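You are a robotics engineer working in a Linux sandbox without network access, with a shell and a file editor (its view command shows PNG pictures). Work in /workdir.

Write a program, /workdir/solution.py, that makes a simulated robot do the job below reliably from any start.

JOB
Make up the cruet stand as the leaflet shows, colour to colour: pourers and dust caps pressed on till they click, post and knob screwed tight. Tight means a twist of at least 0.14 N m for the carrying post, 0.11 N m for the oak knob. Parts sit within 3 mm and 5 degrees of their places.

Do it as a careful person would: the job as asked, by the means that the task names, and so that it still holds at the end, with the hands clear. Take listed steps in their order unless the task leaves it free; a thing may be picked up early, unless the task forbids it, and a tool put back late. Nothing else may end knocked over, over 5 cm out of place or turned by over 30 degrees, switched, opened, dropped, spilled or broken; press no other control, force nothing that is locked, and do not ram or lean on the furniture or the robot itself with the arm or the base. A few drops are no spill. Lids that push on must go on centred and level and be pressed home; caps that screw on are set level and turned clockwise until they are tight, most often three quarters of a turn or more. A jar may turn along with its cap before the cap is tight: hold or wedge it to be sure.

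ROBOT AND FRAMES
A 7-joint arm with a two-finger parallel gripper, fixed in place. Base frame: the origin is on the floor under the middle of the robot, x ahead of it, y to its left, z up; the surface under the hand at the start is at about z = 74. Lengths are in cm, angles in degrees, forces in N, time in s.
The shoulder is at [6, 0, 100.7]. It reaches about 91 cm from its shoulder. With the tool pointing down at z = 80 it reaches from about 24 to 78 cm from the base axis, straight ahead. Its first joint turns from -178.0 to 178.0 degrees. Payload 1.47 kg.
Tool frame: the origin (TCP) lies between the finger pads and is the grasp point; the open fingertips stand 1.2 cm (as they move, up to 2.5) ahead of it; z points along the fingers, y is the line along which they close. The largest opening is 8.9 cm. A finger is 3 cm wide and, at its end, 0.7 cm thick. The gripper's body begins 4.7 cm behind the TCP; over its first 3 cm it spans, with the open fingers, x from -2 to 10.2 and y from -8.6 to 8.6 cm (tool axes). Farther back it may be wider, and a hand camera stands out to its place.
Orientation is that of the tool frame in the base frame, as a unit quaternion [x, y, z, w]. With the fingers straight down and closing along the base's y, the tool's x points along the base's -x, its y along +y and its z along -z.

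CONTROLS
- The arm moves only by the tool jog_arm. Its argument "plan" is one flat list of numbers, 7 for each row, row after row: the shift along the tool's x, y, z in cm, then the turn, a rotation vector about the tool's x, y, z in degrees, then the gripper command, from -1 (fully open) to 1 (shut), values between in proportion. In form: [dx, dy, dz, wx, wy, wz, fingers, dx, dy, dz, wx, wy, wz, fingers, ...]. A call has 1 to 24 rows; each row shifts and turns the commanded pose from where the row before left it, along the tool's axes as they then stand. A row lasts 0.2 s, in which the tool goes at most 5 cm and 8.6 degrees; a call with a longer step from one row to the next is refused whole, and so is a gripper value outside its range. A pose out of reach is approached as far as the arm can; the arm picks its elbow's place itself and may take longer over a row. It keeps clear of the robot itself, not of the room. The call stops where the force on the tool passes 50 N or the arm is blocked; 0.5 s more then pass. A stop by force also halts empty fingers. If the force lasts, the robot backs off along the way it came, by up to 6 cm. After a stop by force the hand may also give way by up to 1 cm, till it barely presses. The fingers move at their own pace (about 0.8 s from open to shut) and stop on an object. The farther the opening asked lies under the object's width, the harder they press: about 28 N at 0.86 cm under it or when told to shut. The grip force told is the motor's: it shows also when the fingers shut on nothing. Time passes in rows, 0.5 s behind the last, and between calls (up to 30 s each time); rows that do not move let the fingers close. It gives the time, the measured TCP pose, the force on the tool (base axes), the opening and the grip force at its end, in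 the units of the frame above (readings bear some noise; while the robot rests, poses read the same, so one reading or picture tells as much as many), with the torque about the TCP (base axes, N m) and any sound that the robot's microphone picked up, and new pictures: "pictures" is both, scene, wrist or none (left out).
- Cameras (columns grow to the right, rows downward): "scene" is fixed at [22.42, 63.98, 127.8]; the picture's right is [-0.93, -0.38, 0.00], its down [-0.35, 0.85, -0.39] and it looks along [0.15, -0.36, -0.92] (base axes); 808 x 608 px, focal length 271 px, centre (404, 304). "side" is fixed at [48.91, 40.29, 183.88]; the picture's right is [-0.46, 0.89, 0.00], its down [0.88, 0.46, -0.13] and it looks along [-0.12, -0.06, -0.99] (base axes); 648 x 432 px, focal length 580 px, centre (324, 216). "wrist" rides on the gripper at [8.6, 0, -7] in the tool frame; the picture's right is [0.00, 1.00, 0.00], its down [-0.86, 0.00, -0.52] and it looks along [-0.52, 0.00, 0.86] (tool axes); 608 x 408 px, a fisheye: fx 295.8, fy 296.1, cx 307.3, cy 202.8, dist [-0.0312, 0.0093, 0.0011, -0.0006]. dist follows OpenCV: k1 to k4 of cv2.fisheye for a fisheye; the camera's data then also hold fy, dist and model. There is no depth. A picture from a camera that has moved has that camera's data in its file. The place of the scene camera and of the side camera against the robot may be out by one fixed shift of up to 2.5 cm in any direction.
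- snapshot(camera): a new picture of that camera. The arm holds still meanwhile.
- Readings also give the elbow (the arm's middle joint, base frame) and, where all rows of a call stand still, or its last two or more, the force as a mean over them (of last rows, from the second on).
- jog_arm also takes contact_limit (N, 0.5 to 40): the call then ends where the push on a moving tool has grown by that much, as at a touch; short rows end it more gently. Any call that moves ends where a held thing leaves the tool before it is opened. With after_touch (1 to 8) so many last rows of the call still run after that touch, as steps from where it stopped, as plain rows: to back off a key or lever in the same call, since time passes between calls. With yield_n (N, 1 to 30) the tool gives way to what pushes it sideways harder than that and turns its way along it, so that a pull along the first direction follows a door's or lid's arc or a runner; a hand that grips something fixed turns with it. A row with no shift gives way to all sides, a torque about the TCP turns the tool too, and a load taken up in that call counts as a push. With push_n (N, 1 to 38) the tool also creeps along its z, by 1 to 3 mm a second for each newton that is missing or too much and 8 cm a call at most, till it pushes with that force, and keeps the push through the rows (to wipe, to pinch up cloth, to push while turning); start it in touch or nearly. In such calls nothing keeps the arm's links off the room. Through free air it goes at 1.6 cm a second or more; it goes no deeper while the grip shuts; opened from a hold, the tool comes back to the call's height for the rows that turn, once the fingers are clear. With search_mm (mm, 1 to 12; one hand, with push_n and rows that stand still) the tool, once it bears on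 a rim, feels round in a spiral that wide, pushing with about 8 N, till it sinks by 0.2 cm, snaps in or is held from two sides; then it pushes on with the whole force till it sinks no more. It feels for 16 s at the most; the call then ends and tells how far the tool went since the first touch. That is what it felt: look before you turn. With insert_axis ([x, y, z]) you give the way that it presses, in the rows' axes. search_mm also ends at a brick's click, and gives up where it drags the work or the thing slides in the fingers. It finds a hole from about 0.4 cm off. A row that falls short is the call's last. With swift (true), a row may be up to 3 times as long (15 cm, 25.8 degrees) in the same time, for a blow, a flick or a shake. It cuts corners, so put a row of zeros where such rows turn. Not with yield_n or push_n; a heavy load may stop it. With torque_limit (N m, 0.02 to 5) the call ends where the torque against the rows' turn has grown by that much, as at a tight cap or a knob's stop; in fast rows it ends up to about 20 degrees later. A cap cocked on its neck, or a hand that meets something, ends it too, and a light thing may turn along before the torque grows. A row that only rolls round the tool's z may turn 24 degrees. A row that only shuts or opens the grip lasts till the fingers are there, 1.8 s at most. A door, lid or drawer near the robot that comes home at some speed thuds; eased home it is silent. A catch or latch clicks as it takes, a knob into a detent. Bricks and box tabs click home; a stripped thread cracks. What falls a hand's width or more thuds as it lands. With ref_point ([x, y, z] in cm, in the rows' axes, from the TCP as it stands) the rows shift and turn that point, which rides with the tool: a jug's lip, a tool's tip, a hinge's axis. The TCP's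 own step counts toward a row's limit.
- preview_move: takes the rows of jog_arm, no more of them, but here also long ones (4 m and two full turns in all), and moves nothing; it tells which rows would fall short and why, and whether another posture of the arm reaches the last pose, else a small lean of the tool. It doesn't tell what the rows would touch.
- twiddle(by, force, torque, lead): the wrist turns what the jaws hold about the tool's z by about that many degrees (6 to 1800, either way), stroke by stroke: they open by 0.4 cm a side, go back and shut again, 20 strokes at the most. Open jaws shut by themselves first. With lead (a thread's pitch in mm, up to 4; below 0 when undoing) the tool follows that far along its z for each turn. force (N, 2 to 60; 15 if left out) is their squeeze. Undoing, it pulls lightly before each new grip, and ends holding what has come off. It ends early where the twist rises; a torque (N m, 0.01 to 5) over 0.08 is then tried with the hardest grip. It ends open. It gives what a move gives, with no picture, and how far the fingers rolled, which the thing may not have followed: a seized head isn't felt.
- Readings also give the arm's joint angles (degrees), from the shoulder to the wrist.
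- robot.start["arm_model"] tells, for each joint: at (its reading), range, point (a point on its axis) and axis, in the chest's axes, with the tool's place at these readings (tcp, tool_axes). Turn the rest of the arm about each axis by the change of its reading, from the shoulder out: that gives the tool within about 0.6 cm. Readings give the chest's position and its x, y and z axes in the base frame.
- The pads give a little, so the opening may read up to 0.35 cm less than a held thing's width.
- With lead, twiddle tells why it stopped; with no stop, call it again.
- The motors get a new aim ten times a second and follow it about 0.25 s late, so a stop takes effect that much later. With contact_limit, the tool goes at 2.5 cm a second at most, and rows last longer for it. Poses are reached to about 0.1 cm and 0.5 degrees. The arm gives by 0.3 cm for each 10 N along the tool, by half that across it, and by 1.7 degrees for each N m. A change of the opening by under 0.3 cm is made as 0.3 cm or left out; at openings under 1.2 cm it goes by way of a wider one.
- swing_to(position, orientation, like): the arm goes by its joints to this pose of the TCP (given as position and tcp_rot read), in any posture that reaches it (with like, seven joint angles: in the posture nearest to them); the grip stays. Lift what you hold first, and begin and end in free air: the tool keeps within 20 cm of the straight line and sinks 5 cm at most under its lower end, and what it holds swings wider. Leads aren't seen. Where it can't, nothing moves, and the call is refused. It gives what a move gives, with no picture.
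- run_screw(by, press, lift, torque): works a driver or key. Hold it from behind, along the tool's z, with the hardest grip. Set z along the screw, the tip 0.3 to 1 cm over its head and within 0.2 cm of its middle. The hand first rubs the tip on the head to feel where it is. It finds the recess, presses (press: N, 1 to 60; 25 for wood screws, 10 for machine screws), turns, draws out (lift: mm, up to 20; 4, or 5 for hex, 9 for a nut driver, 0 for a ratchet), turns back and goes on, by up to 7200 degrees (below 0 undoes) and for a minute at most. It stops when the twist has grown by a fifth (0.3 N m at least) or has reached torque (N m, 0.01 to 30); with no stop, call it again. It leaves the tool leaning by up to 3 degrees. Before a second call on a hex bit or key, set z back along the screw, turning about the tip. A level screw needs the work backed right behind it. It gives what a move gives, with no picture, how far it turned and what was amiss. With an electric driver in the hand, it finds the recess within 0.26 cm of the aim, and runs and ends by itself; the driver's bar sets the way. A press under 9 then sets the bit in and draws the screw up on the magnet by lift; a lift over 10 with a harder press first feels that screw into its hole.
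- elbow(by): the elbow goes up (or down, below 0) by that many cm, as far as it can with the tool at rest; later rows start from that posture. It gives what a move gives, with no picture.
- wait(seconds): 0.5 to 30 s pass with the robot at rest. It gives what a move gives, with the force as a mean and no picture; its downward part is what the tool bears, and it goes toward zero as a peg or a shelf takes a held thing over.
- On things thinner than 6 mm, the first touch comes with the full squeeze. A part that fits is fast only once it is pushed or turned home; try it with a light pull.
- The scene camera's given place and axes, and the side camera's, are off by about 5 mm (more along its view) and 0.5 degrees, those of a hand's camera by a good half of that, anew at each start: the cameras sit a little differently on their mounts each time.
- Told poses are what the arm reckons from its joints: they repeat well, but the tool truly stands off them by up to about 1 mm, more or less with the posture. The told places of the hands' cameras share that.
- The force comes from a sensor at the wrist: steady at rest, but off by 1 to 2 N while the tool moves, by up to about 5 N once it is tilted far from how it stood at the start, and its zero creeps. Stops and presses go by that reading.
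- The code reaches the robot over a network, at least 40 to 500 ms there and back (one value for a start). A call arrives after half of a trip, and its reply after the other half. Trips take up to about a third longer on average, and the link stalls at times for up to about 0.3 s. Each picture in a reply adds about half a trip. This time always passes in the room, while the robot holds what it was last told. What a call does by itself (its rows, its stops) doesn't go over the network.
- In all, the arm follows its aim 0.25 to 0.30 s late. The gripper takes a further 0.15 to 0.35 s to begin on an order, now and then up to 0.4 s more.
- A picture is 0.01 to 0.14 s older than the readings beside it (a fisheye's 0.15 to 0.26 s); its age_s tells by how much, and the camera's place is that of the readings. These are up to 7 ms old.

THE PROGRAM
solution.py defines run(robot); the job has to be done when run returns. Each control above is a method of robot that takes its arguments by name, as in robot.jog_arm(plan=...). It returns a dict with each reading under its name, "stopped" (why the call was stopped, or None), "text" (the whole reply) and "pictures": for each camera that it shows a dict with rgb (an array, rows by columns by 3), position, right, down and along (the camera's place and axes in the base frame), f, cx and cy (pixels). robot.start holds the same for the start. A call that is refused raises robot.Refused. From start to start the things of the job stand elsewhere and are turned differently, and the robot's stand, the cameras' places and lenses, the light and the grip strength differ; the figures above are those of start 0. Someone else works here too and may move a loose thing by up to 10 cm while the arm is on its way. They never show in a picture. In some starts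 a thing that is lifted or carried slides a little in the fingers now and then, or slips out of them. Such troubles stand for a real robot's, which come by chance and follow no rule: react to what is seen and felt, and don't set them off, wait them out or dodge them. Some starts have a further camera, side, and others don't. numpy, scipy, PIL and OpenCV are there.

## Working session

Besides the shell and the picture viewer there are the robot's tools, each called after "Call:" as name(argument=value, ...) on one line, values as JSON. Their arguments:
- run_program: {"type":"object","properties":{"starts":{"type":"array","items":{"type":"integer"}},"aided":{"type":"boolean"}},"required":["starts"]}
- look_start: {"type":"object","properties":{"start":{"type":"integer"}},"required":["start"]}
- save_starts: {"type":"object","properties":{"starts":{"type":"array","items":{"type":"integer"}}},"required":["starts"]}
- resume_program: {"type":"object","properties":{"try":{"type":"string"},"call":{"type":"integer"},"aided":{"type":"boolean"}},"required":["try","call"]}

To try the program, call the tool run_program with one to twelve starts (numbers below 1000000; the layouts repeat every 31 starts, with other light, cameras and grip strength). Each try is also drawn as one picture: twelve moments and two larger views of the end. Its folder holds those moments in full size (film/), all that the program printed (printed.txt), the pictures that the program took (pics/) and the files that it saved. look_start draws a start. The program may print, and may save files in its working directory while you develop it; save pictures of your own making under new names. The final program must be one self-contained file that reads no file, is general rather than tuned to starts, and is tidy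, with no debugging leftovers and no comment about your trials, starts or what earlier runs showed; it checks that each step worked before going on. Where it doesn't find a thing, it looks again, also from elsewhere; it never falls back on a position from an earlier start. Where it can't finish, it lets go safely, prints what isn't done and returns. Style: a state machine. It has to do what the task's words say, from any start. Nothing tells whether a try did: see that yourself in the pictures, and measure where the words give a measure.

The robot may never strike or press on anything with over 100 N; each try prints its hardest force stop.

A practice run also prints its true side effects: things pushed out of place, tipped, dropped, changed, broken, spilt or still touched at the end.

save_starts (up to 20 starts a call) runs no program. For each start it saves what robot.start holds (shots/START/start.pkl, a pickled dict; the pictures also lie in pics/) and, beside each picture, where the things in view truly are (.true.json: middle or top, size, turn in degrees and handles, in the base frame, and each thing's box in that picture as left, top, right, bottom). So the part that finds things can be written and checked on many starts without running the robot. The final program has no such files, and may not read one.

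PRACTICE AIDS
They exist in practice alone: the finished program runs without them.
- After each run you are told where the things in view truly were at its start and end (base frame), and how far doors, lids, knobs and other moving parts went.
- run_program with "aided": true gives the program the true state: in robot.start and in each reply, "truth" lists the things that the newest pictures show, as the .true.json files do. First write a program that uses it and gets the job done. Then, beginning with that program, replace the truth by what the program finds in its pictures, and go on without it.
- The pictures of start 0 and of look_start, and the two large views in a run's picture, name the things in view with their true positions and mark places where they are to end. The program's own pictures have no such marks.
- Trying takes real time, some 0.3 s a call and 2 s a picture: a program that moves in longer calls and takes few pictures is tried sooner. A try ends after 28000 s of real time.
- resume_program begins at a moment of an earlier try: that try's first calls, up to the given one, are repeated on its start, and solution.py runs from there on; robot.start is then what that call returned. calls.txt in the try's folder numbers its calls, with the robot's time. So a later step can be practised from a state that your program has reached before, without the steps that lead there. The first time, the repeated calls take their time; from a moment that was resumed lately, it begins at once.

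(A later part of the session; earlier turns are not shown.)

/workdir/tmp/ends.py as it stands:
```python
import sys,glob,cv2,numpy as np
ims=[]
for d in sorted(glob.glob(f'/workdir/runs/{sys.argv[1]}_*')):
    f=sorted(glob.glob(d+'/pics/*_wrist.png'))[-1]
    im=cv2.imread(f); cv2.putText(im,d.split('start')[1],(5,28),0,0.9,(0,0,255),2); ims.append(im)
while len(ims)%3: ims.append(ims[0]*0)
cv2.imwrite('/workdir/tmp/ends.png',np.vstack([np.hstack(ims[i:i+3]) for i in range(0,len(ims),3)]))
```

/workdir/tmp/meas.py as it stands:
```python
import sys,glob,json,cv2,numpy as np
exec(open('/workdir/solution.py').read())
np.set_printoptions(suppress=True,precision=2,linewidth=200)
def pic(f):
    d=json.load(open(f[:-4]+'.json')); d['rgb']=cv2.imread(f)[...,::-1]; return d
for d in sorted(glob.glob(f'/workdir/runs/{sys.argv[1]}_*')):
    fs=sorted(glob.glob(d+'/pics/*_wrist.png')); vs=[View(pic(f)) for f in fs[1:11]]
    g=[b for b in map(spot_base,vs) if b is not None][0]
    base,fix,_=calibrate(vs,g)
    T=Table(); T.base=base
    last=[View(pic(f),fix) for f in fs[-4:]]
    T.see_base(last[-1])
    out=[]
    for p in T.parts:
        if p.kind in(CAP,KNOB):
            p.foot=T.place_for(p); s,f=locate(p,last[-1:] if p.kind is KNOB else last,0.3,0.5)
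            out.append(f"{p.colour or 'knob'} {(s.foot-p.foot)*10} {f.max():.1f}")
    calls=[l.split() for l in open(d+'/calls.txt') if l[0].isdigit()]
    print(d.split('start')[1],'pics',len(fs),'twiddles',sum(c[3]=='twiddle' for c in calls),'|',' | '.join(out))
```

```bash
cd /workdir && md5sum solution.py tmp/final_v2.py && python tmp/ends.py 054 && ./p tmp/meas.py 054
```

```text
2162a3af7c630d1b4885355608bafe79  solution.py
2162a3af7c630d1b4885355608bafe79  tmp/final_v2.py
119 pics 65 twiddles 5 | blue [-0.13 -0.68  1.49] 1.0 | red [0.26 0.03 1.78] 0.9 | yellow [-0.67  0.6   1.21] 0.9 | green [0.52 0.98 1.27] 1.0 | knob [-0.37  0.46 -0.82] 0.8
120 pics 69 twiddles 5 | blue [ 1.28 -0.34  1.19] 1.0 | red [ 0.86 -1.28  0.8 ] 0.9 | yellow [ 0.18 -0.18  1.3 ] 0.8 | green [ 1.24 -1.07  0.55] 1.0 | knob [ 1.   -1.69 -0.37] 0.8
121 pics 65 twiddles 5 | blue [-0.63  0.74  0.52] 1.0 | red [-0.06 -0.37  0.63] 1.0 | yellow [ 0.94 -0.77  0.6 ] 1.0 | green [0.13 0.2  2.38] 0.8 | knob [0.8  0.05 0.04] 0.8
122 pics 69 twiddles 5 | blue [ 0.2  -0.4   0.58] 0.9 | red [0.66 0.55 0.79] 1.0 | yellow [ 0.94 -0.57  1.51] 0.8 | green [0.21 0.2  0.79] 0.9 | knob [ 1.14  0.1  -1.38] 0.7
123 pics 84 twiddles 5 | blue [-0.1  -0.54  1.88] 1.0 | red [ 0.24 -0.85  1.55] 0.9 | yellow [ 0.24 -0.07  1.63] 1.0 | green [ 0.81 -0.66  1.58] 0.9 | knob [ 1.16 -1.56  0.23] 0.9
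124 pics 65 twiddles 5 | blue [0.64 2.1  0.48] 1.0 | red [0.39 1.11 0.07] 0.8 | yellow [0.31 1.11 1.29] 0.7 | green [1.57 0.7  0.8 ] 0.9 | knob [ 0.93  0.8  -0.37] 0.8
125 pics 67 twiddles 5 | blue [0.84 1.46 1.72] 0.9 | red [1.22 0.33 0.56] 0.9 | yellow [-1.05  0.6   0.24] 0.9 | green [-0.21  0.74  0.64] 0.8 | knob [ 1.29  0.62 -0.05] 0.8
126 pics 65 twiddles 5 | blue [-0.36  0.85  0.8 ] 1.0 | red [-1.1  -0.04  1.01] 1.0 | yellow [0.07 0.61 0.67] 0.8 | green [-0.11  1.01  0.86] 1.0 | knob [ 1.18 -0.08  0.11] 0.8
127 pics 65 twiddles 5 | blue [0.78 0.08 1.21] 1.0 | red [-0.61 -0.04  0.98] 0.9 | yellow [ 1.38 -0.53  1.2 ] 1.0 | green [-0.25  0.2   1.51] 1.0 | knob [ 0.61 -0.06 -0.55] 0.8
128 pics 74 twiddles 5 | blue [-1.02  0.5  -0.44] 1.0 | red [-0.88 -0.02 -0.43] 1.0 | yellow [ 0.31 -0.87 -0.68] 1.0 | green [ 0.2  -0.83 -0.44] 0.9 | knob [ 0.2  -0.2  -1.36] 0.8
129 pics 65 twiddles 5 | blue [-0.15  0.83  1.38] 1.0 | red [-1.06  1.    1.51] 1.0 | yellow [-0.77  0.71  1.79] 0.9 | green [ 0.07 -0.45  0.95] 1.0 | knob [ 0.03 -0.06 -1.25] 0.7
130 pics 101 twiddles 5 | blue [ 0.3  -0.2   0.89] 0.9 | red [0.4  0.2  0.85] 0.8 | yellow [-1.45 -0.35  1.55] 0.9 | green [-1.15 -0.42  0.95] 0.9 | knob [-0.21  0.83  0.92] 0.7
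```

View /workdir/tmp/ends.png

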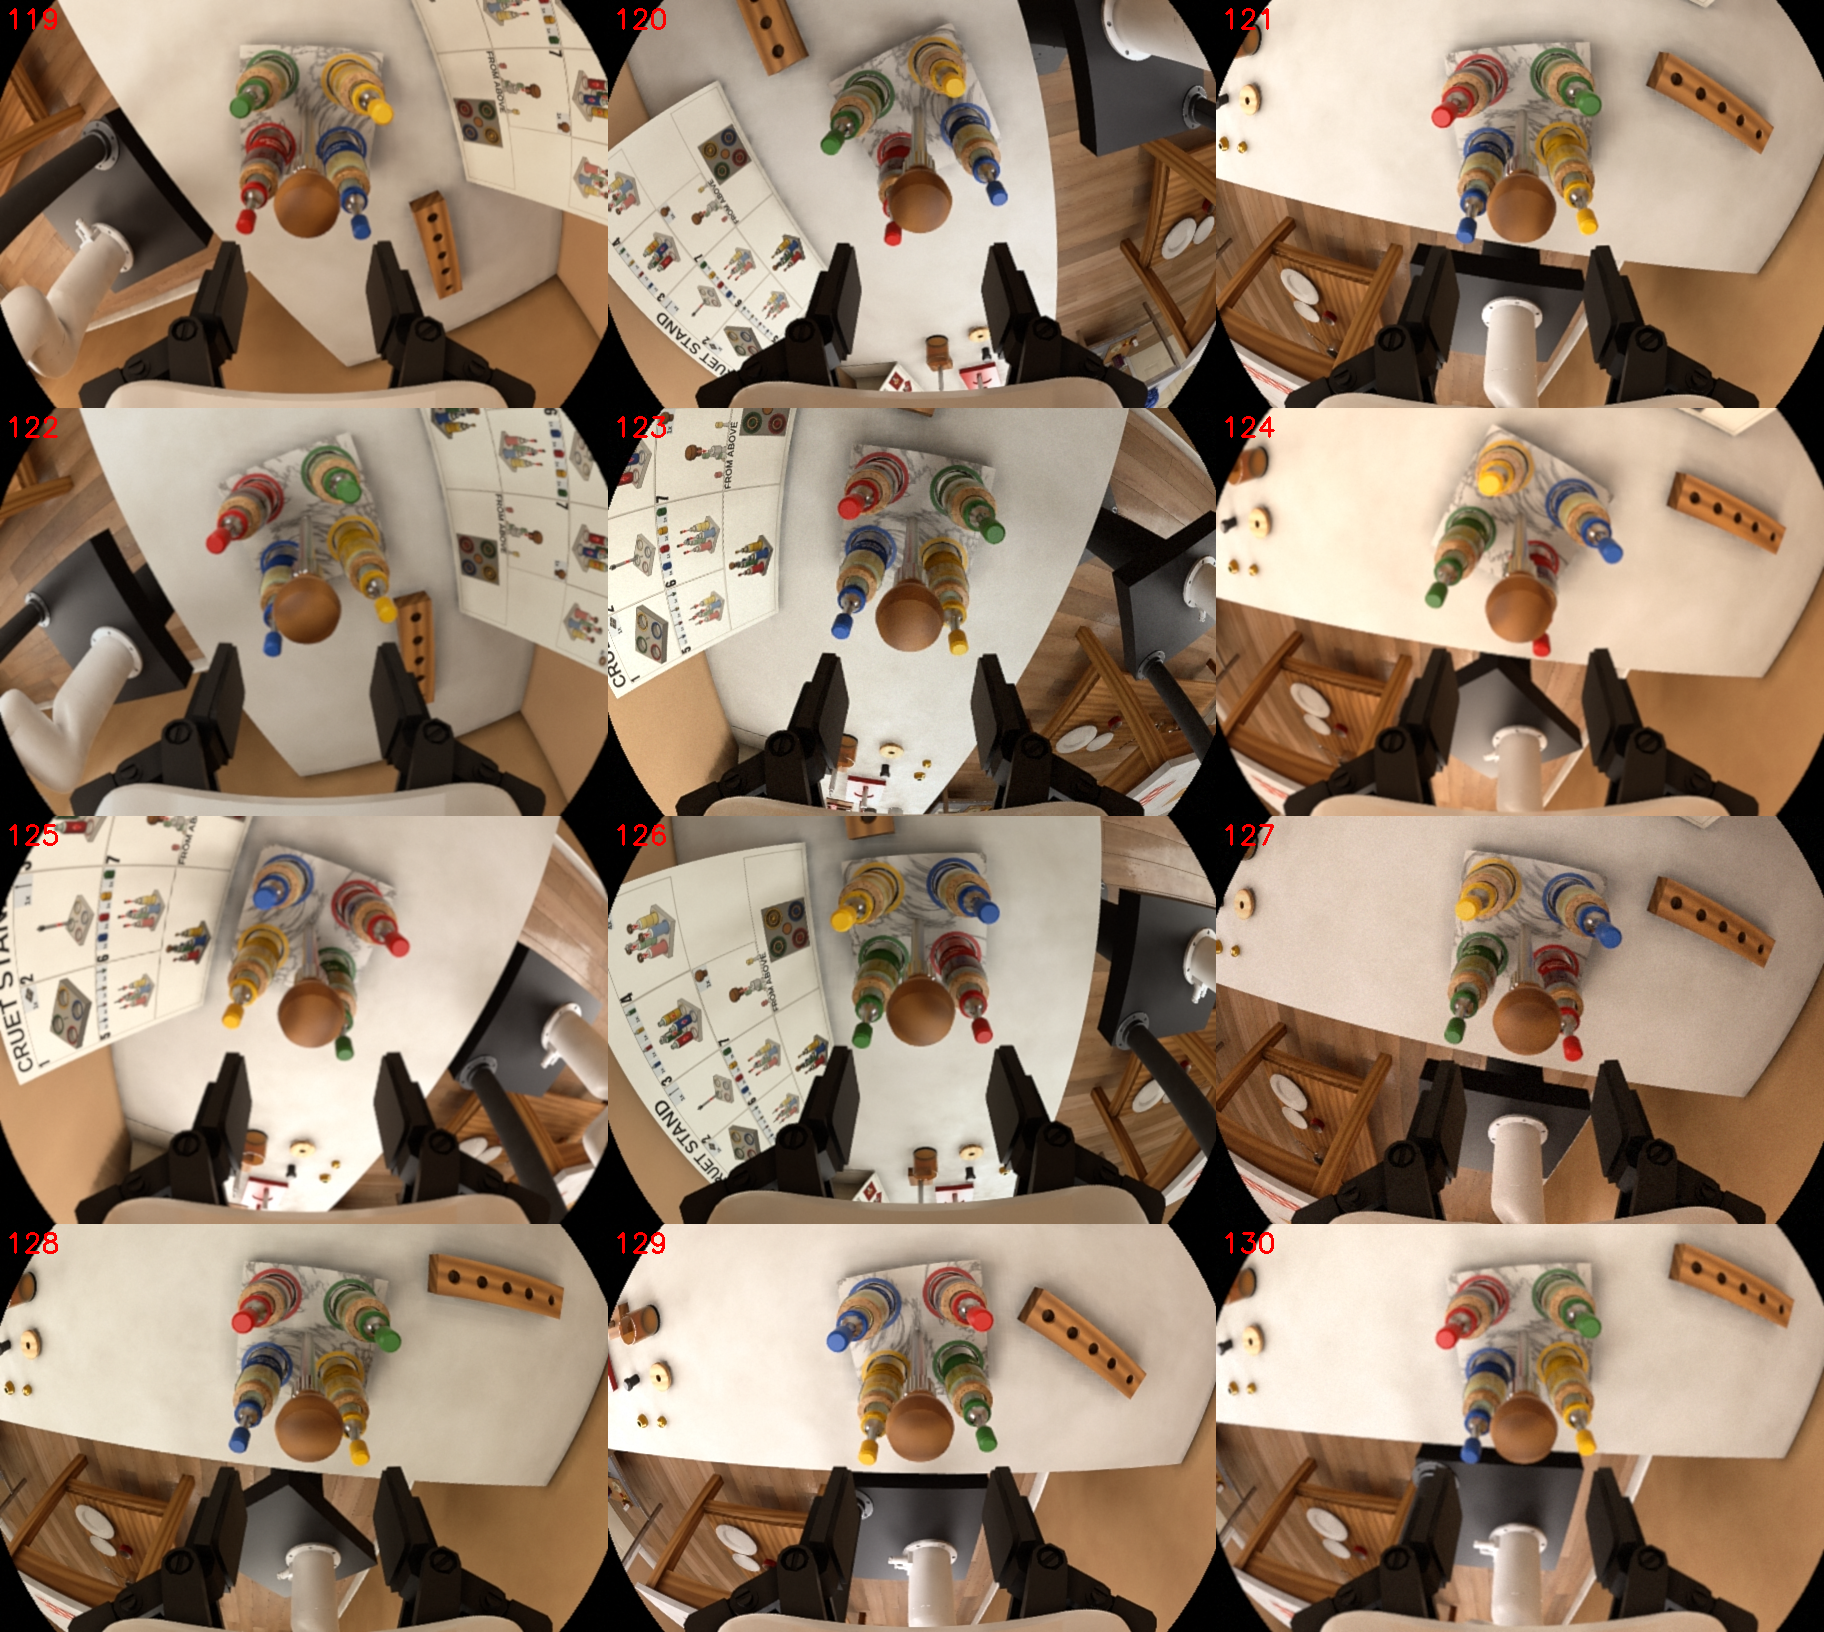

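```bash
cd /workdir && for n in 120 122 123 125 128 130; do python tmp/sheet.py 054_start$n; done; ls tmp/sheet_054*; cat tmp/sheet.py; ls -d */054_start130 054_start130 2>/dev/null
```

```text
tmp/sheet_054_start120.png
tmp/sheet_054_start122.png
tmp/sheet_054_start123.png
tmp/sheet_054_start125.png
tmp/sheet_054_start128.png
tmp/sheet_054_start130.png
import sys,glob,cv2,numpy as np
fs=sorted(glob.glob(f'/workdir/runs/{sys.argv[1]}/pics/*_wrist.png'))[11:]
if len(sys.argv)>2: fs=fs[int(sys.argv[2]):int(sys.argv[3])]
n=9 if len(fs)>30 else 5; w=1824//n; h=w*408//608
ims=[]
for i,f in enumerate(fs):
    im=cv2.resize(cv2.imread(f),(w,h),interpolation=cv2.INTER_AREA); cv2.putText(im,f"{i}:{f[-13:-10]}",(3,14),0,0.45,(0,0,255),1); ims.append(im)
while len(ims)%n: ims.append(ims[0]*0)
cv2.imwrite(f'/workdir/tmp/sheet_{sys.argv[1]}.png',np.vstack([np.hstack(ims[i:i+n]) for i in range(0,len(ims),n)]))
runs/054_start130
```

View /workdir/tmp/sheet_054_start130.png

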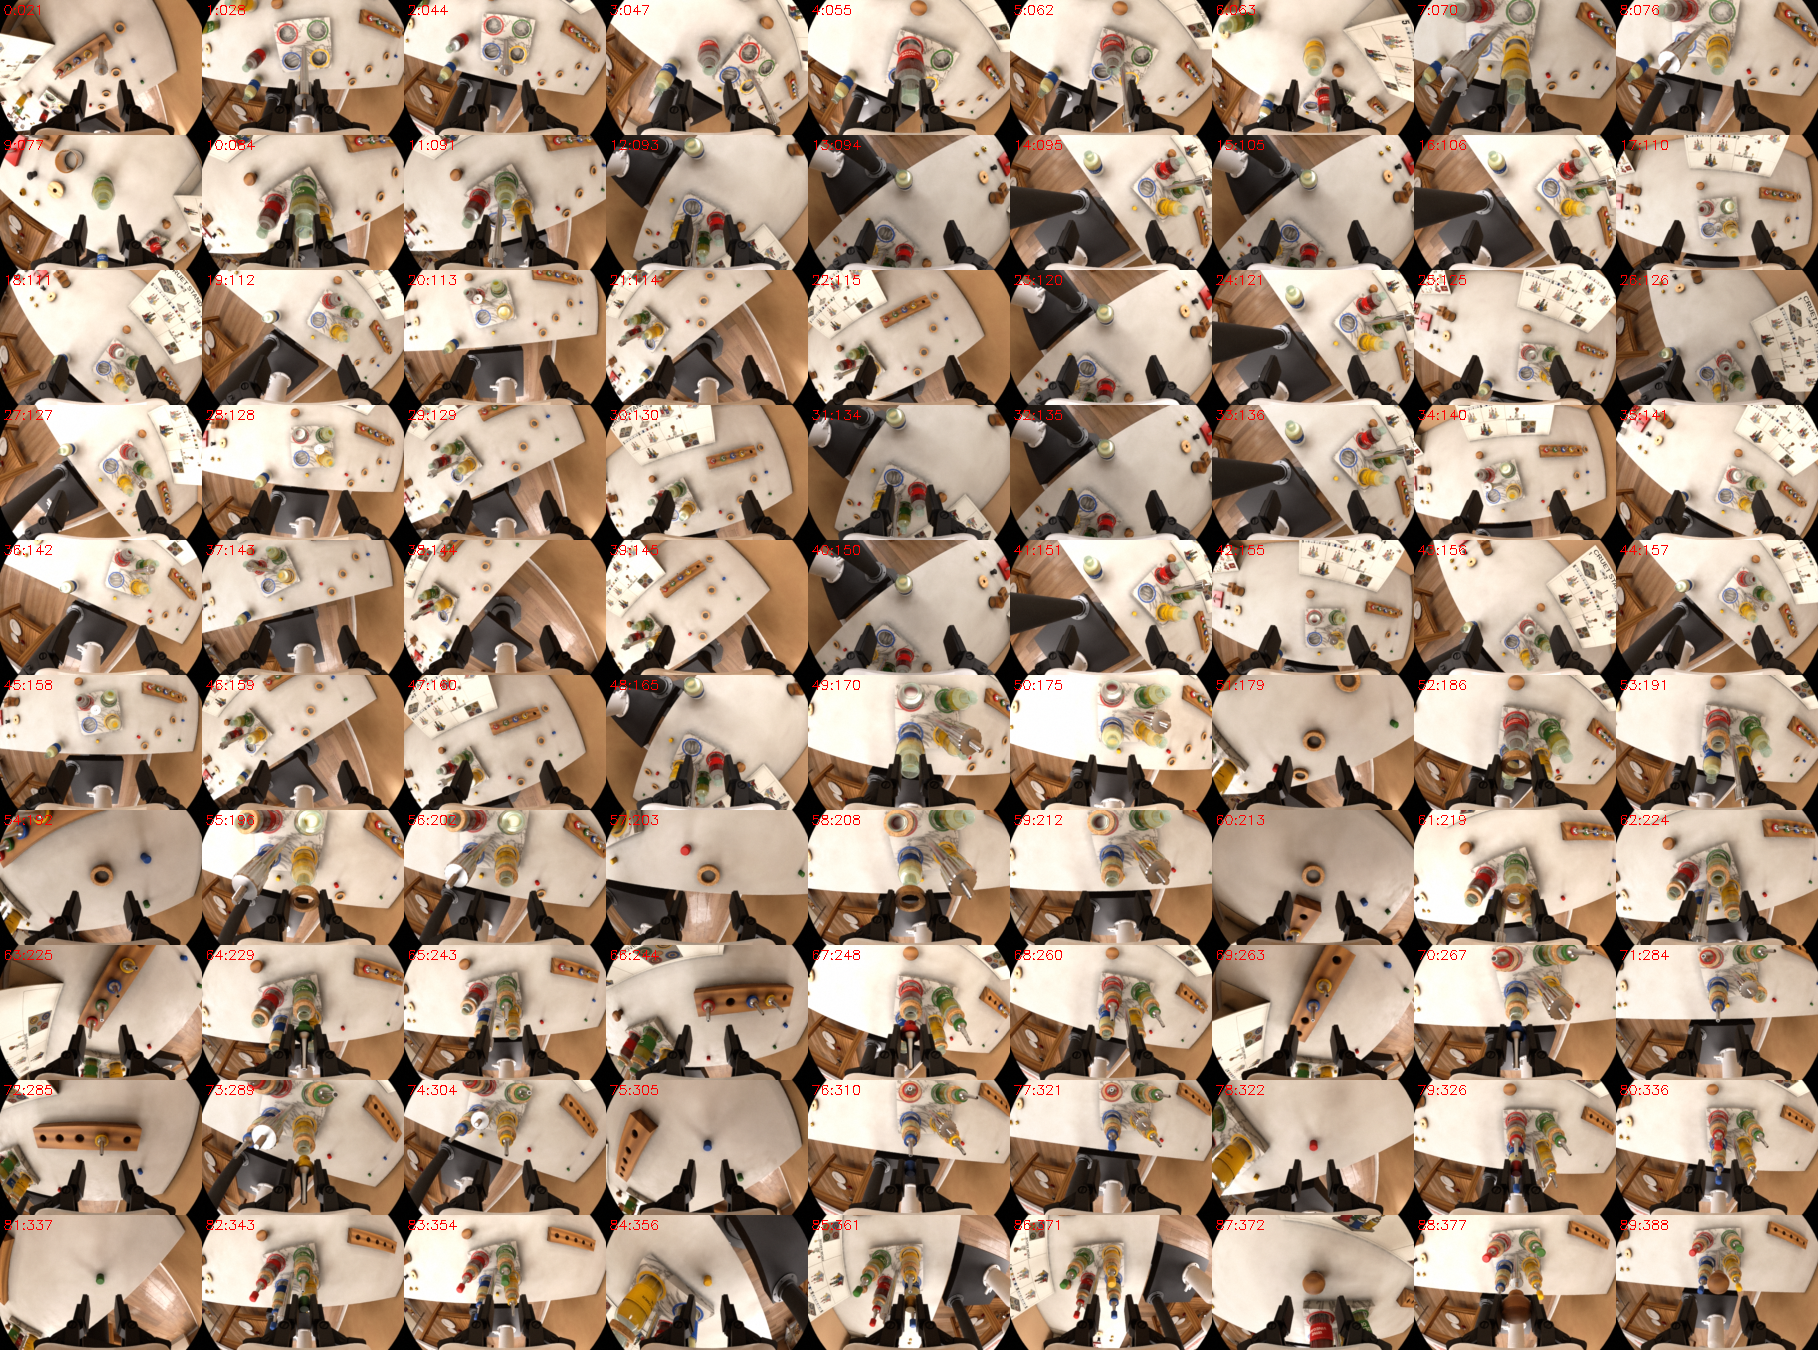

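View /workdir/tmp/sheet_054_start123.png

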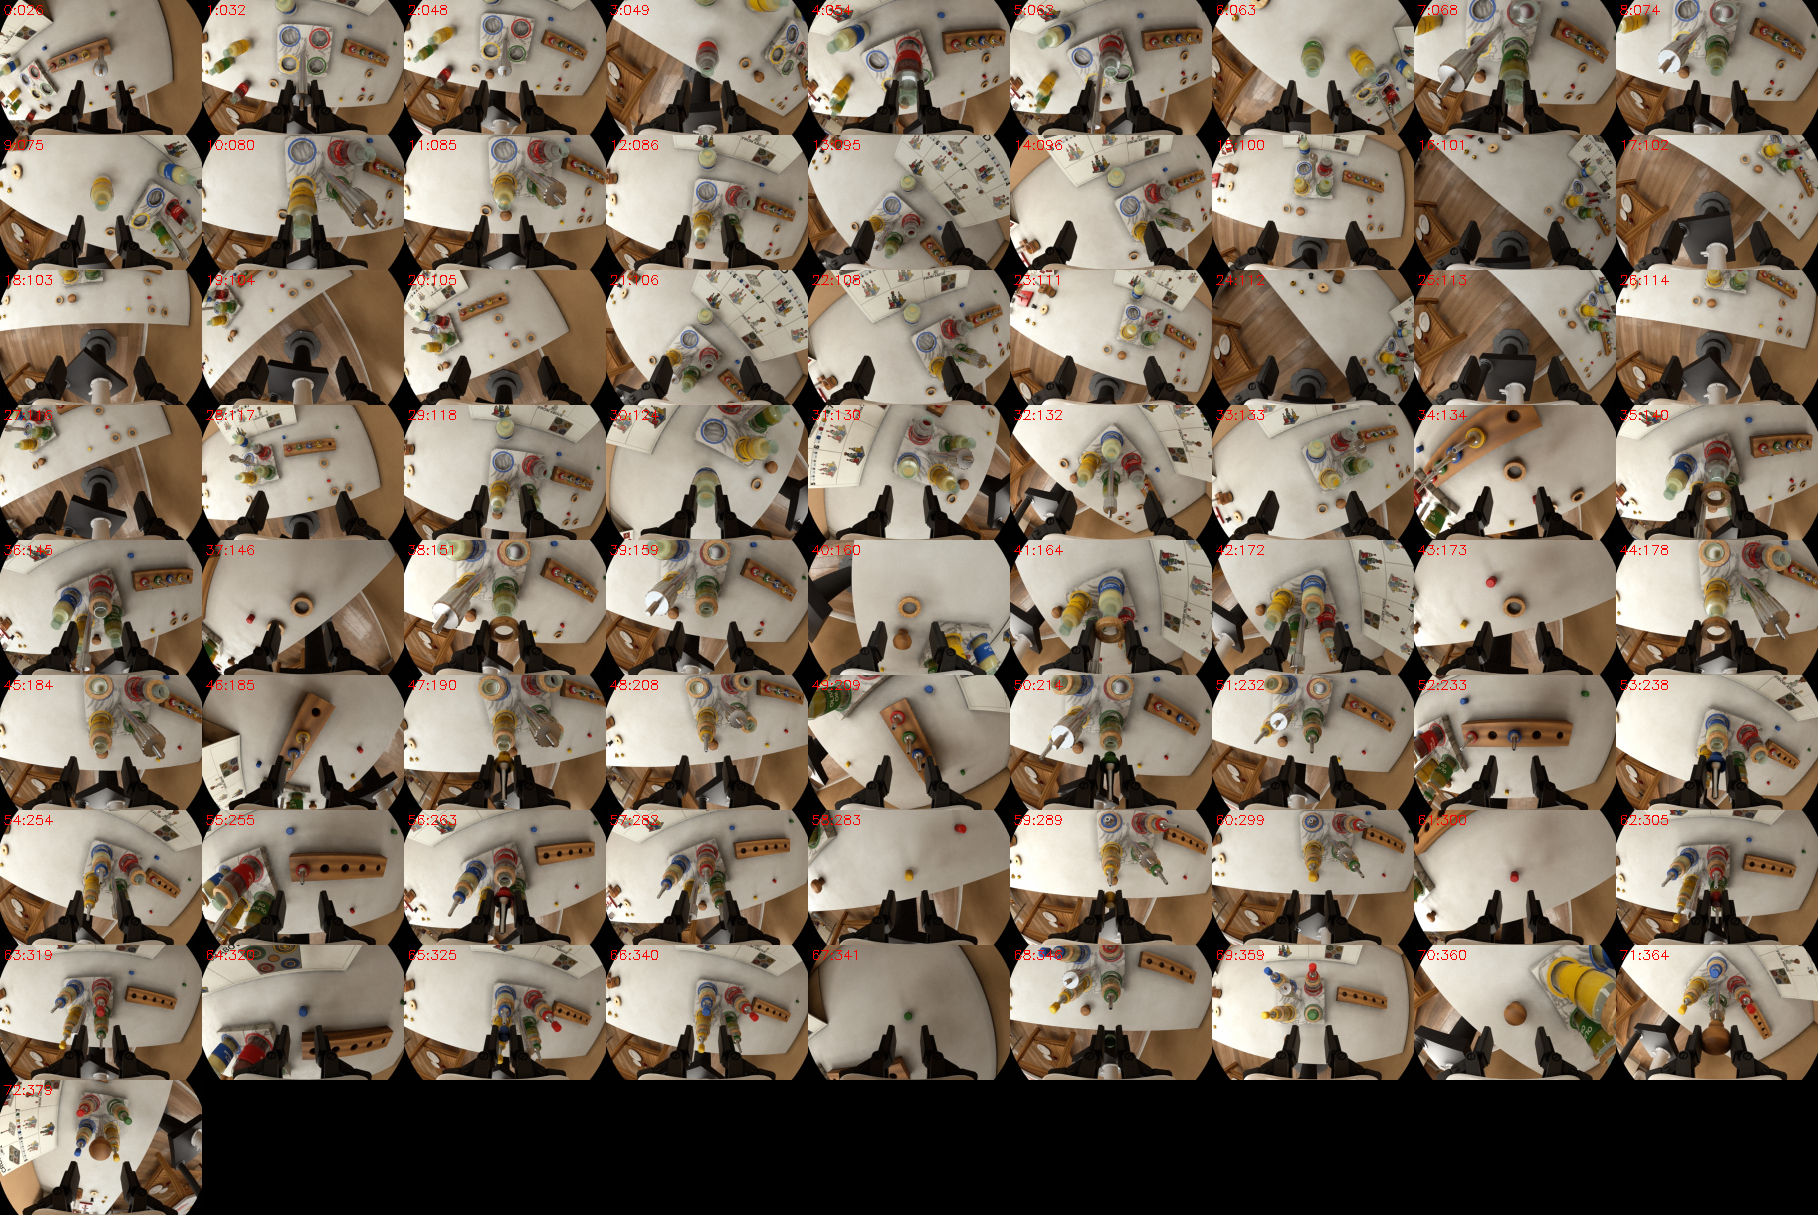

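```bash
cd /workdir && for n in 120 122 123 125 128 130; do echo "== $n"; cat runs/054_start$n/printed.txt | head -20; wc -l runs/054_start$n/calls.txt; done; head -30 runs/054_start130/calls.txt | cut -c1-200
```

```text
== 120
286 runs/054_start120/calls.txt
== 122
304 runs/054_start122/calls.txt
== 123
336 runs/054_start123/calls.txt
== 125
306 runs/054_start125/calls.txt
== 128
318 runs/054_start128/calls.txt
== 130
348 runs/054_start130/calls.txt
1 2.1 s jog_arm
2 7.5 s jog_arm
3 8.6 s jog_arm
4 10.1 s swing_to
5 12.1 s jog_arm
6 14.4 s jog_arm
7 16.3 s jog_arm
8 18.8 s jog_arm
9 21.1 s jog_arm
10 23.2 s jog_arm
11 36.8 s jog_arm
12 38.0 s jog_arm
13 41.4 s jog_arm
14 44.9 s jog_arm
15 48.3 s jog_arm
16 61.7 s jog_arm
17 65.5 s jog_arm
18 66.5 s jog_arm
19 67.9 s jog_arm
20 69.2 s jog_arm
21 73.8 s jog_arm
22 75.5 s jog_arm
23 79.4 s jog_arm
24 80.7 s jog_arm
25 81.7 s jog_arm
26 82.7 s jog_arm
27 83.7 s jog_arm
28 84.8 s jog_arm
29 148.1 s twiddle
30 191.5 s twiddle
```

```bash
cd /workdir && python tmp/sheet.py 054_start130 11 27 && cp tmp/sheet_054_start130.png tmp/a130.png && python tmp/sheet.py 054_start123 11 35 && cp tmp/sheet_054_start123.png tmp/a123.png && ls src && wc -l src/* solution.py && cat p
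```

```text
a_head.py
b_vision.py
c_parts.py
d_room.py
e_table.py
f_arm.py
g_grip.py
h_job.py
    74 src/a_head.py
   211 src/b_vision.py
   300 src/c_parts.py
   146 src/d_room.py
   248 src/e_table.py
   117 src/f_arm.py
   199 src/g_grip.py
   493 src/h_job.py
  1788 solution.py
  3576 total
#!/bin/bash
cd /workdir; PYTHONPATH=/workdir:$PYTHONPATH python "$@"
```

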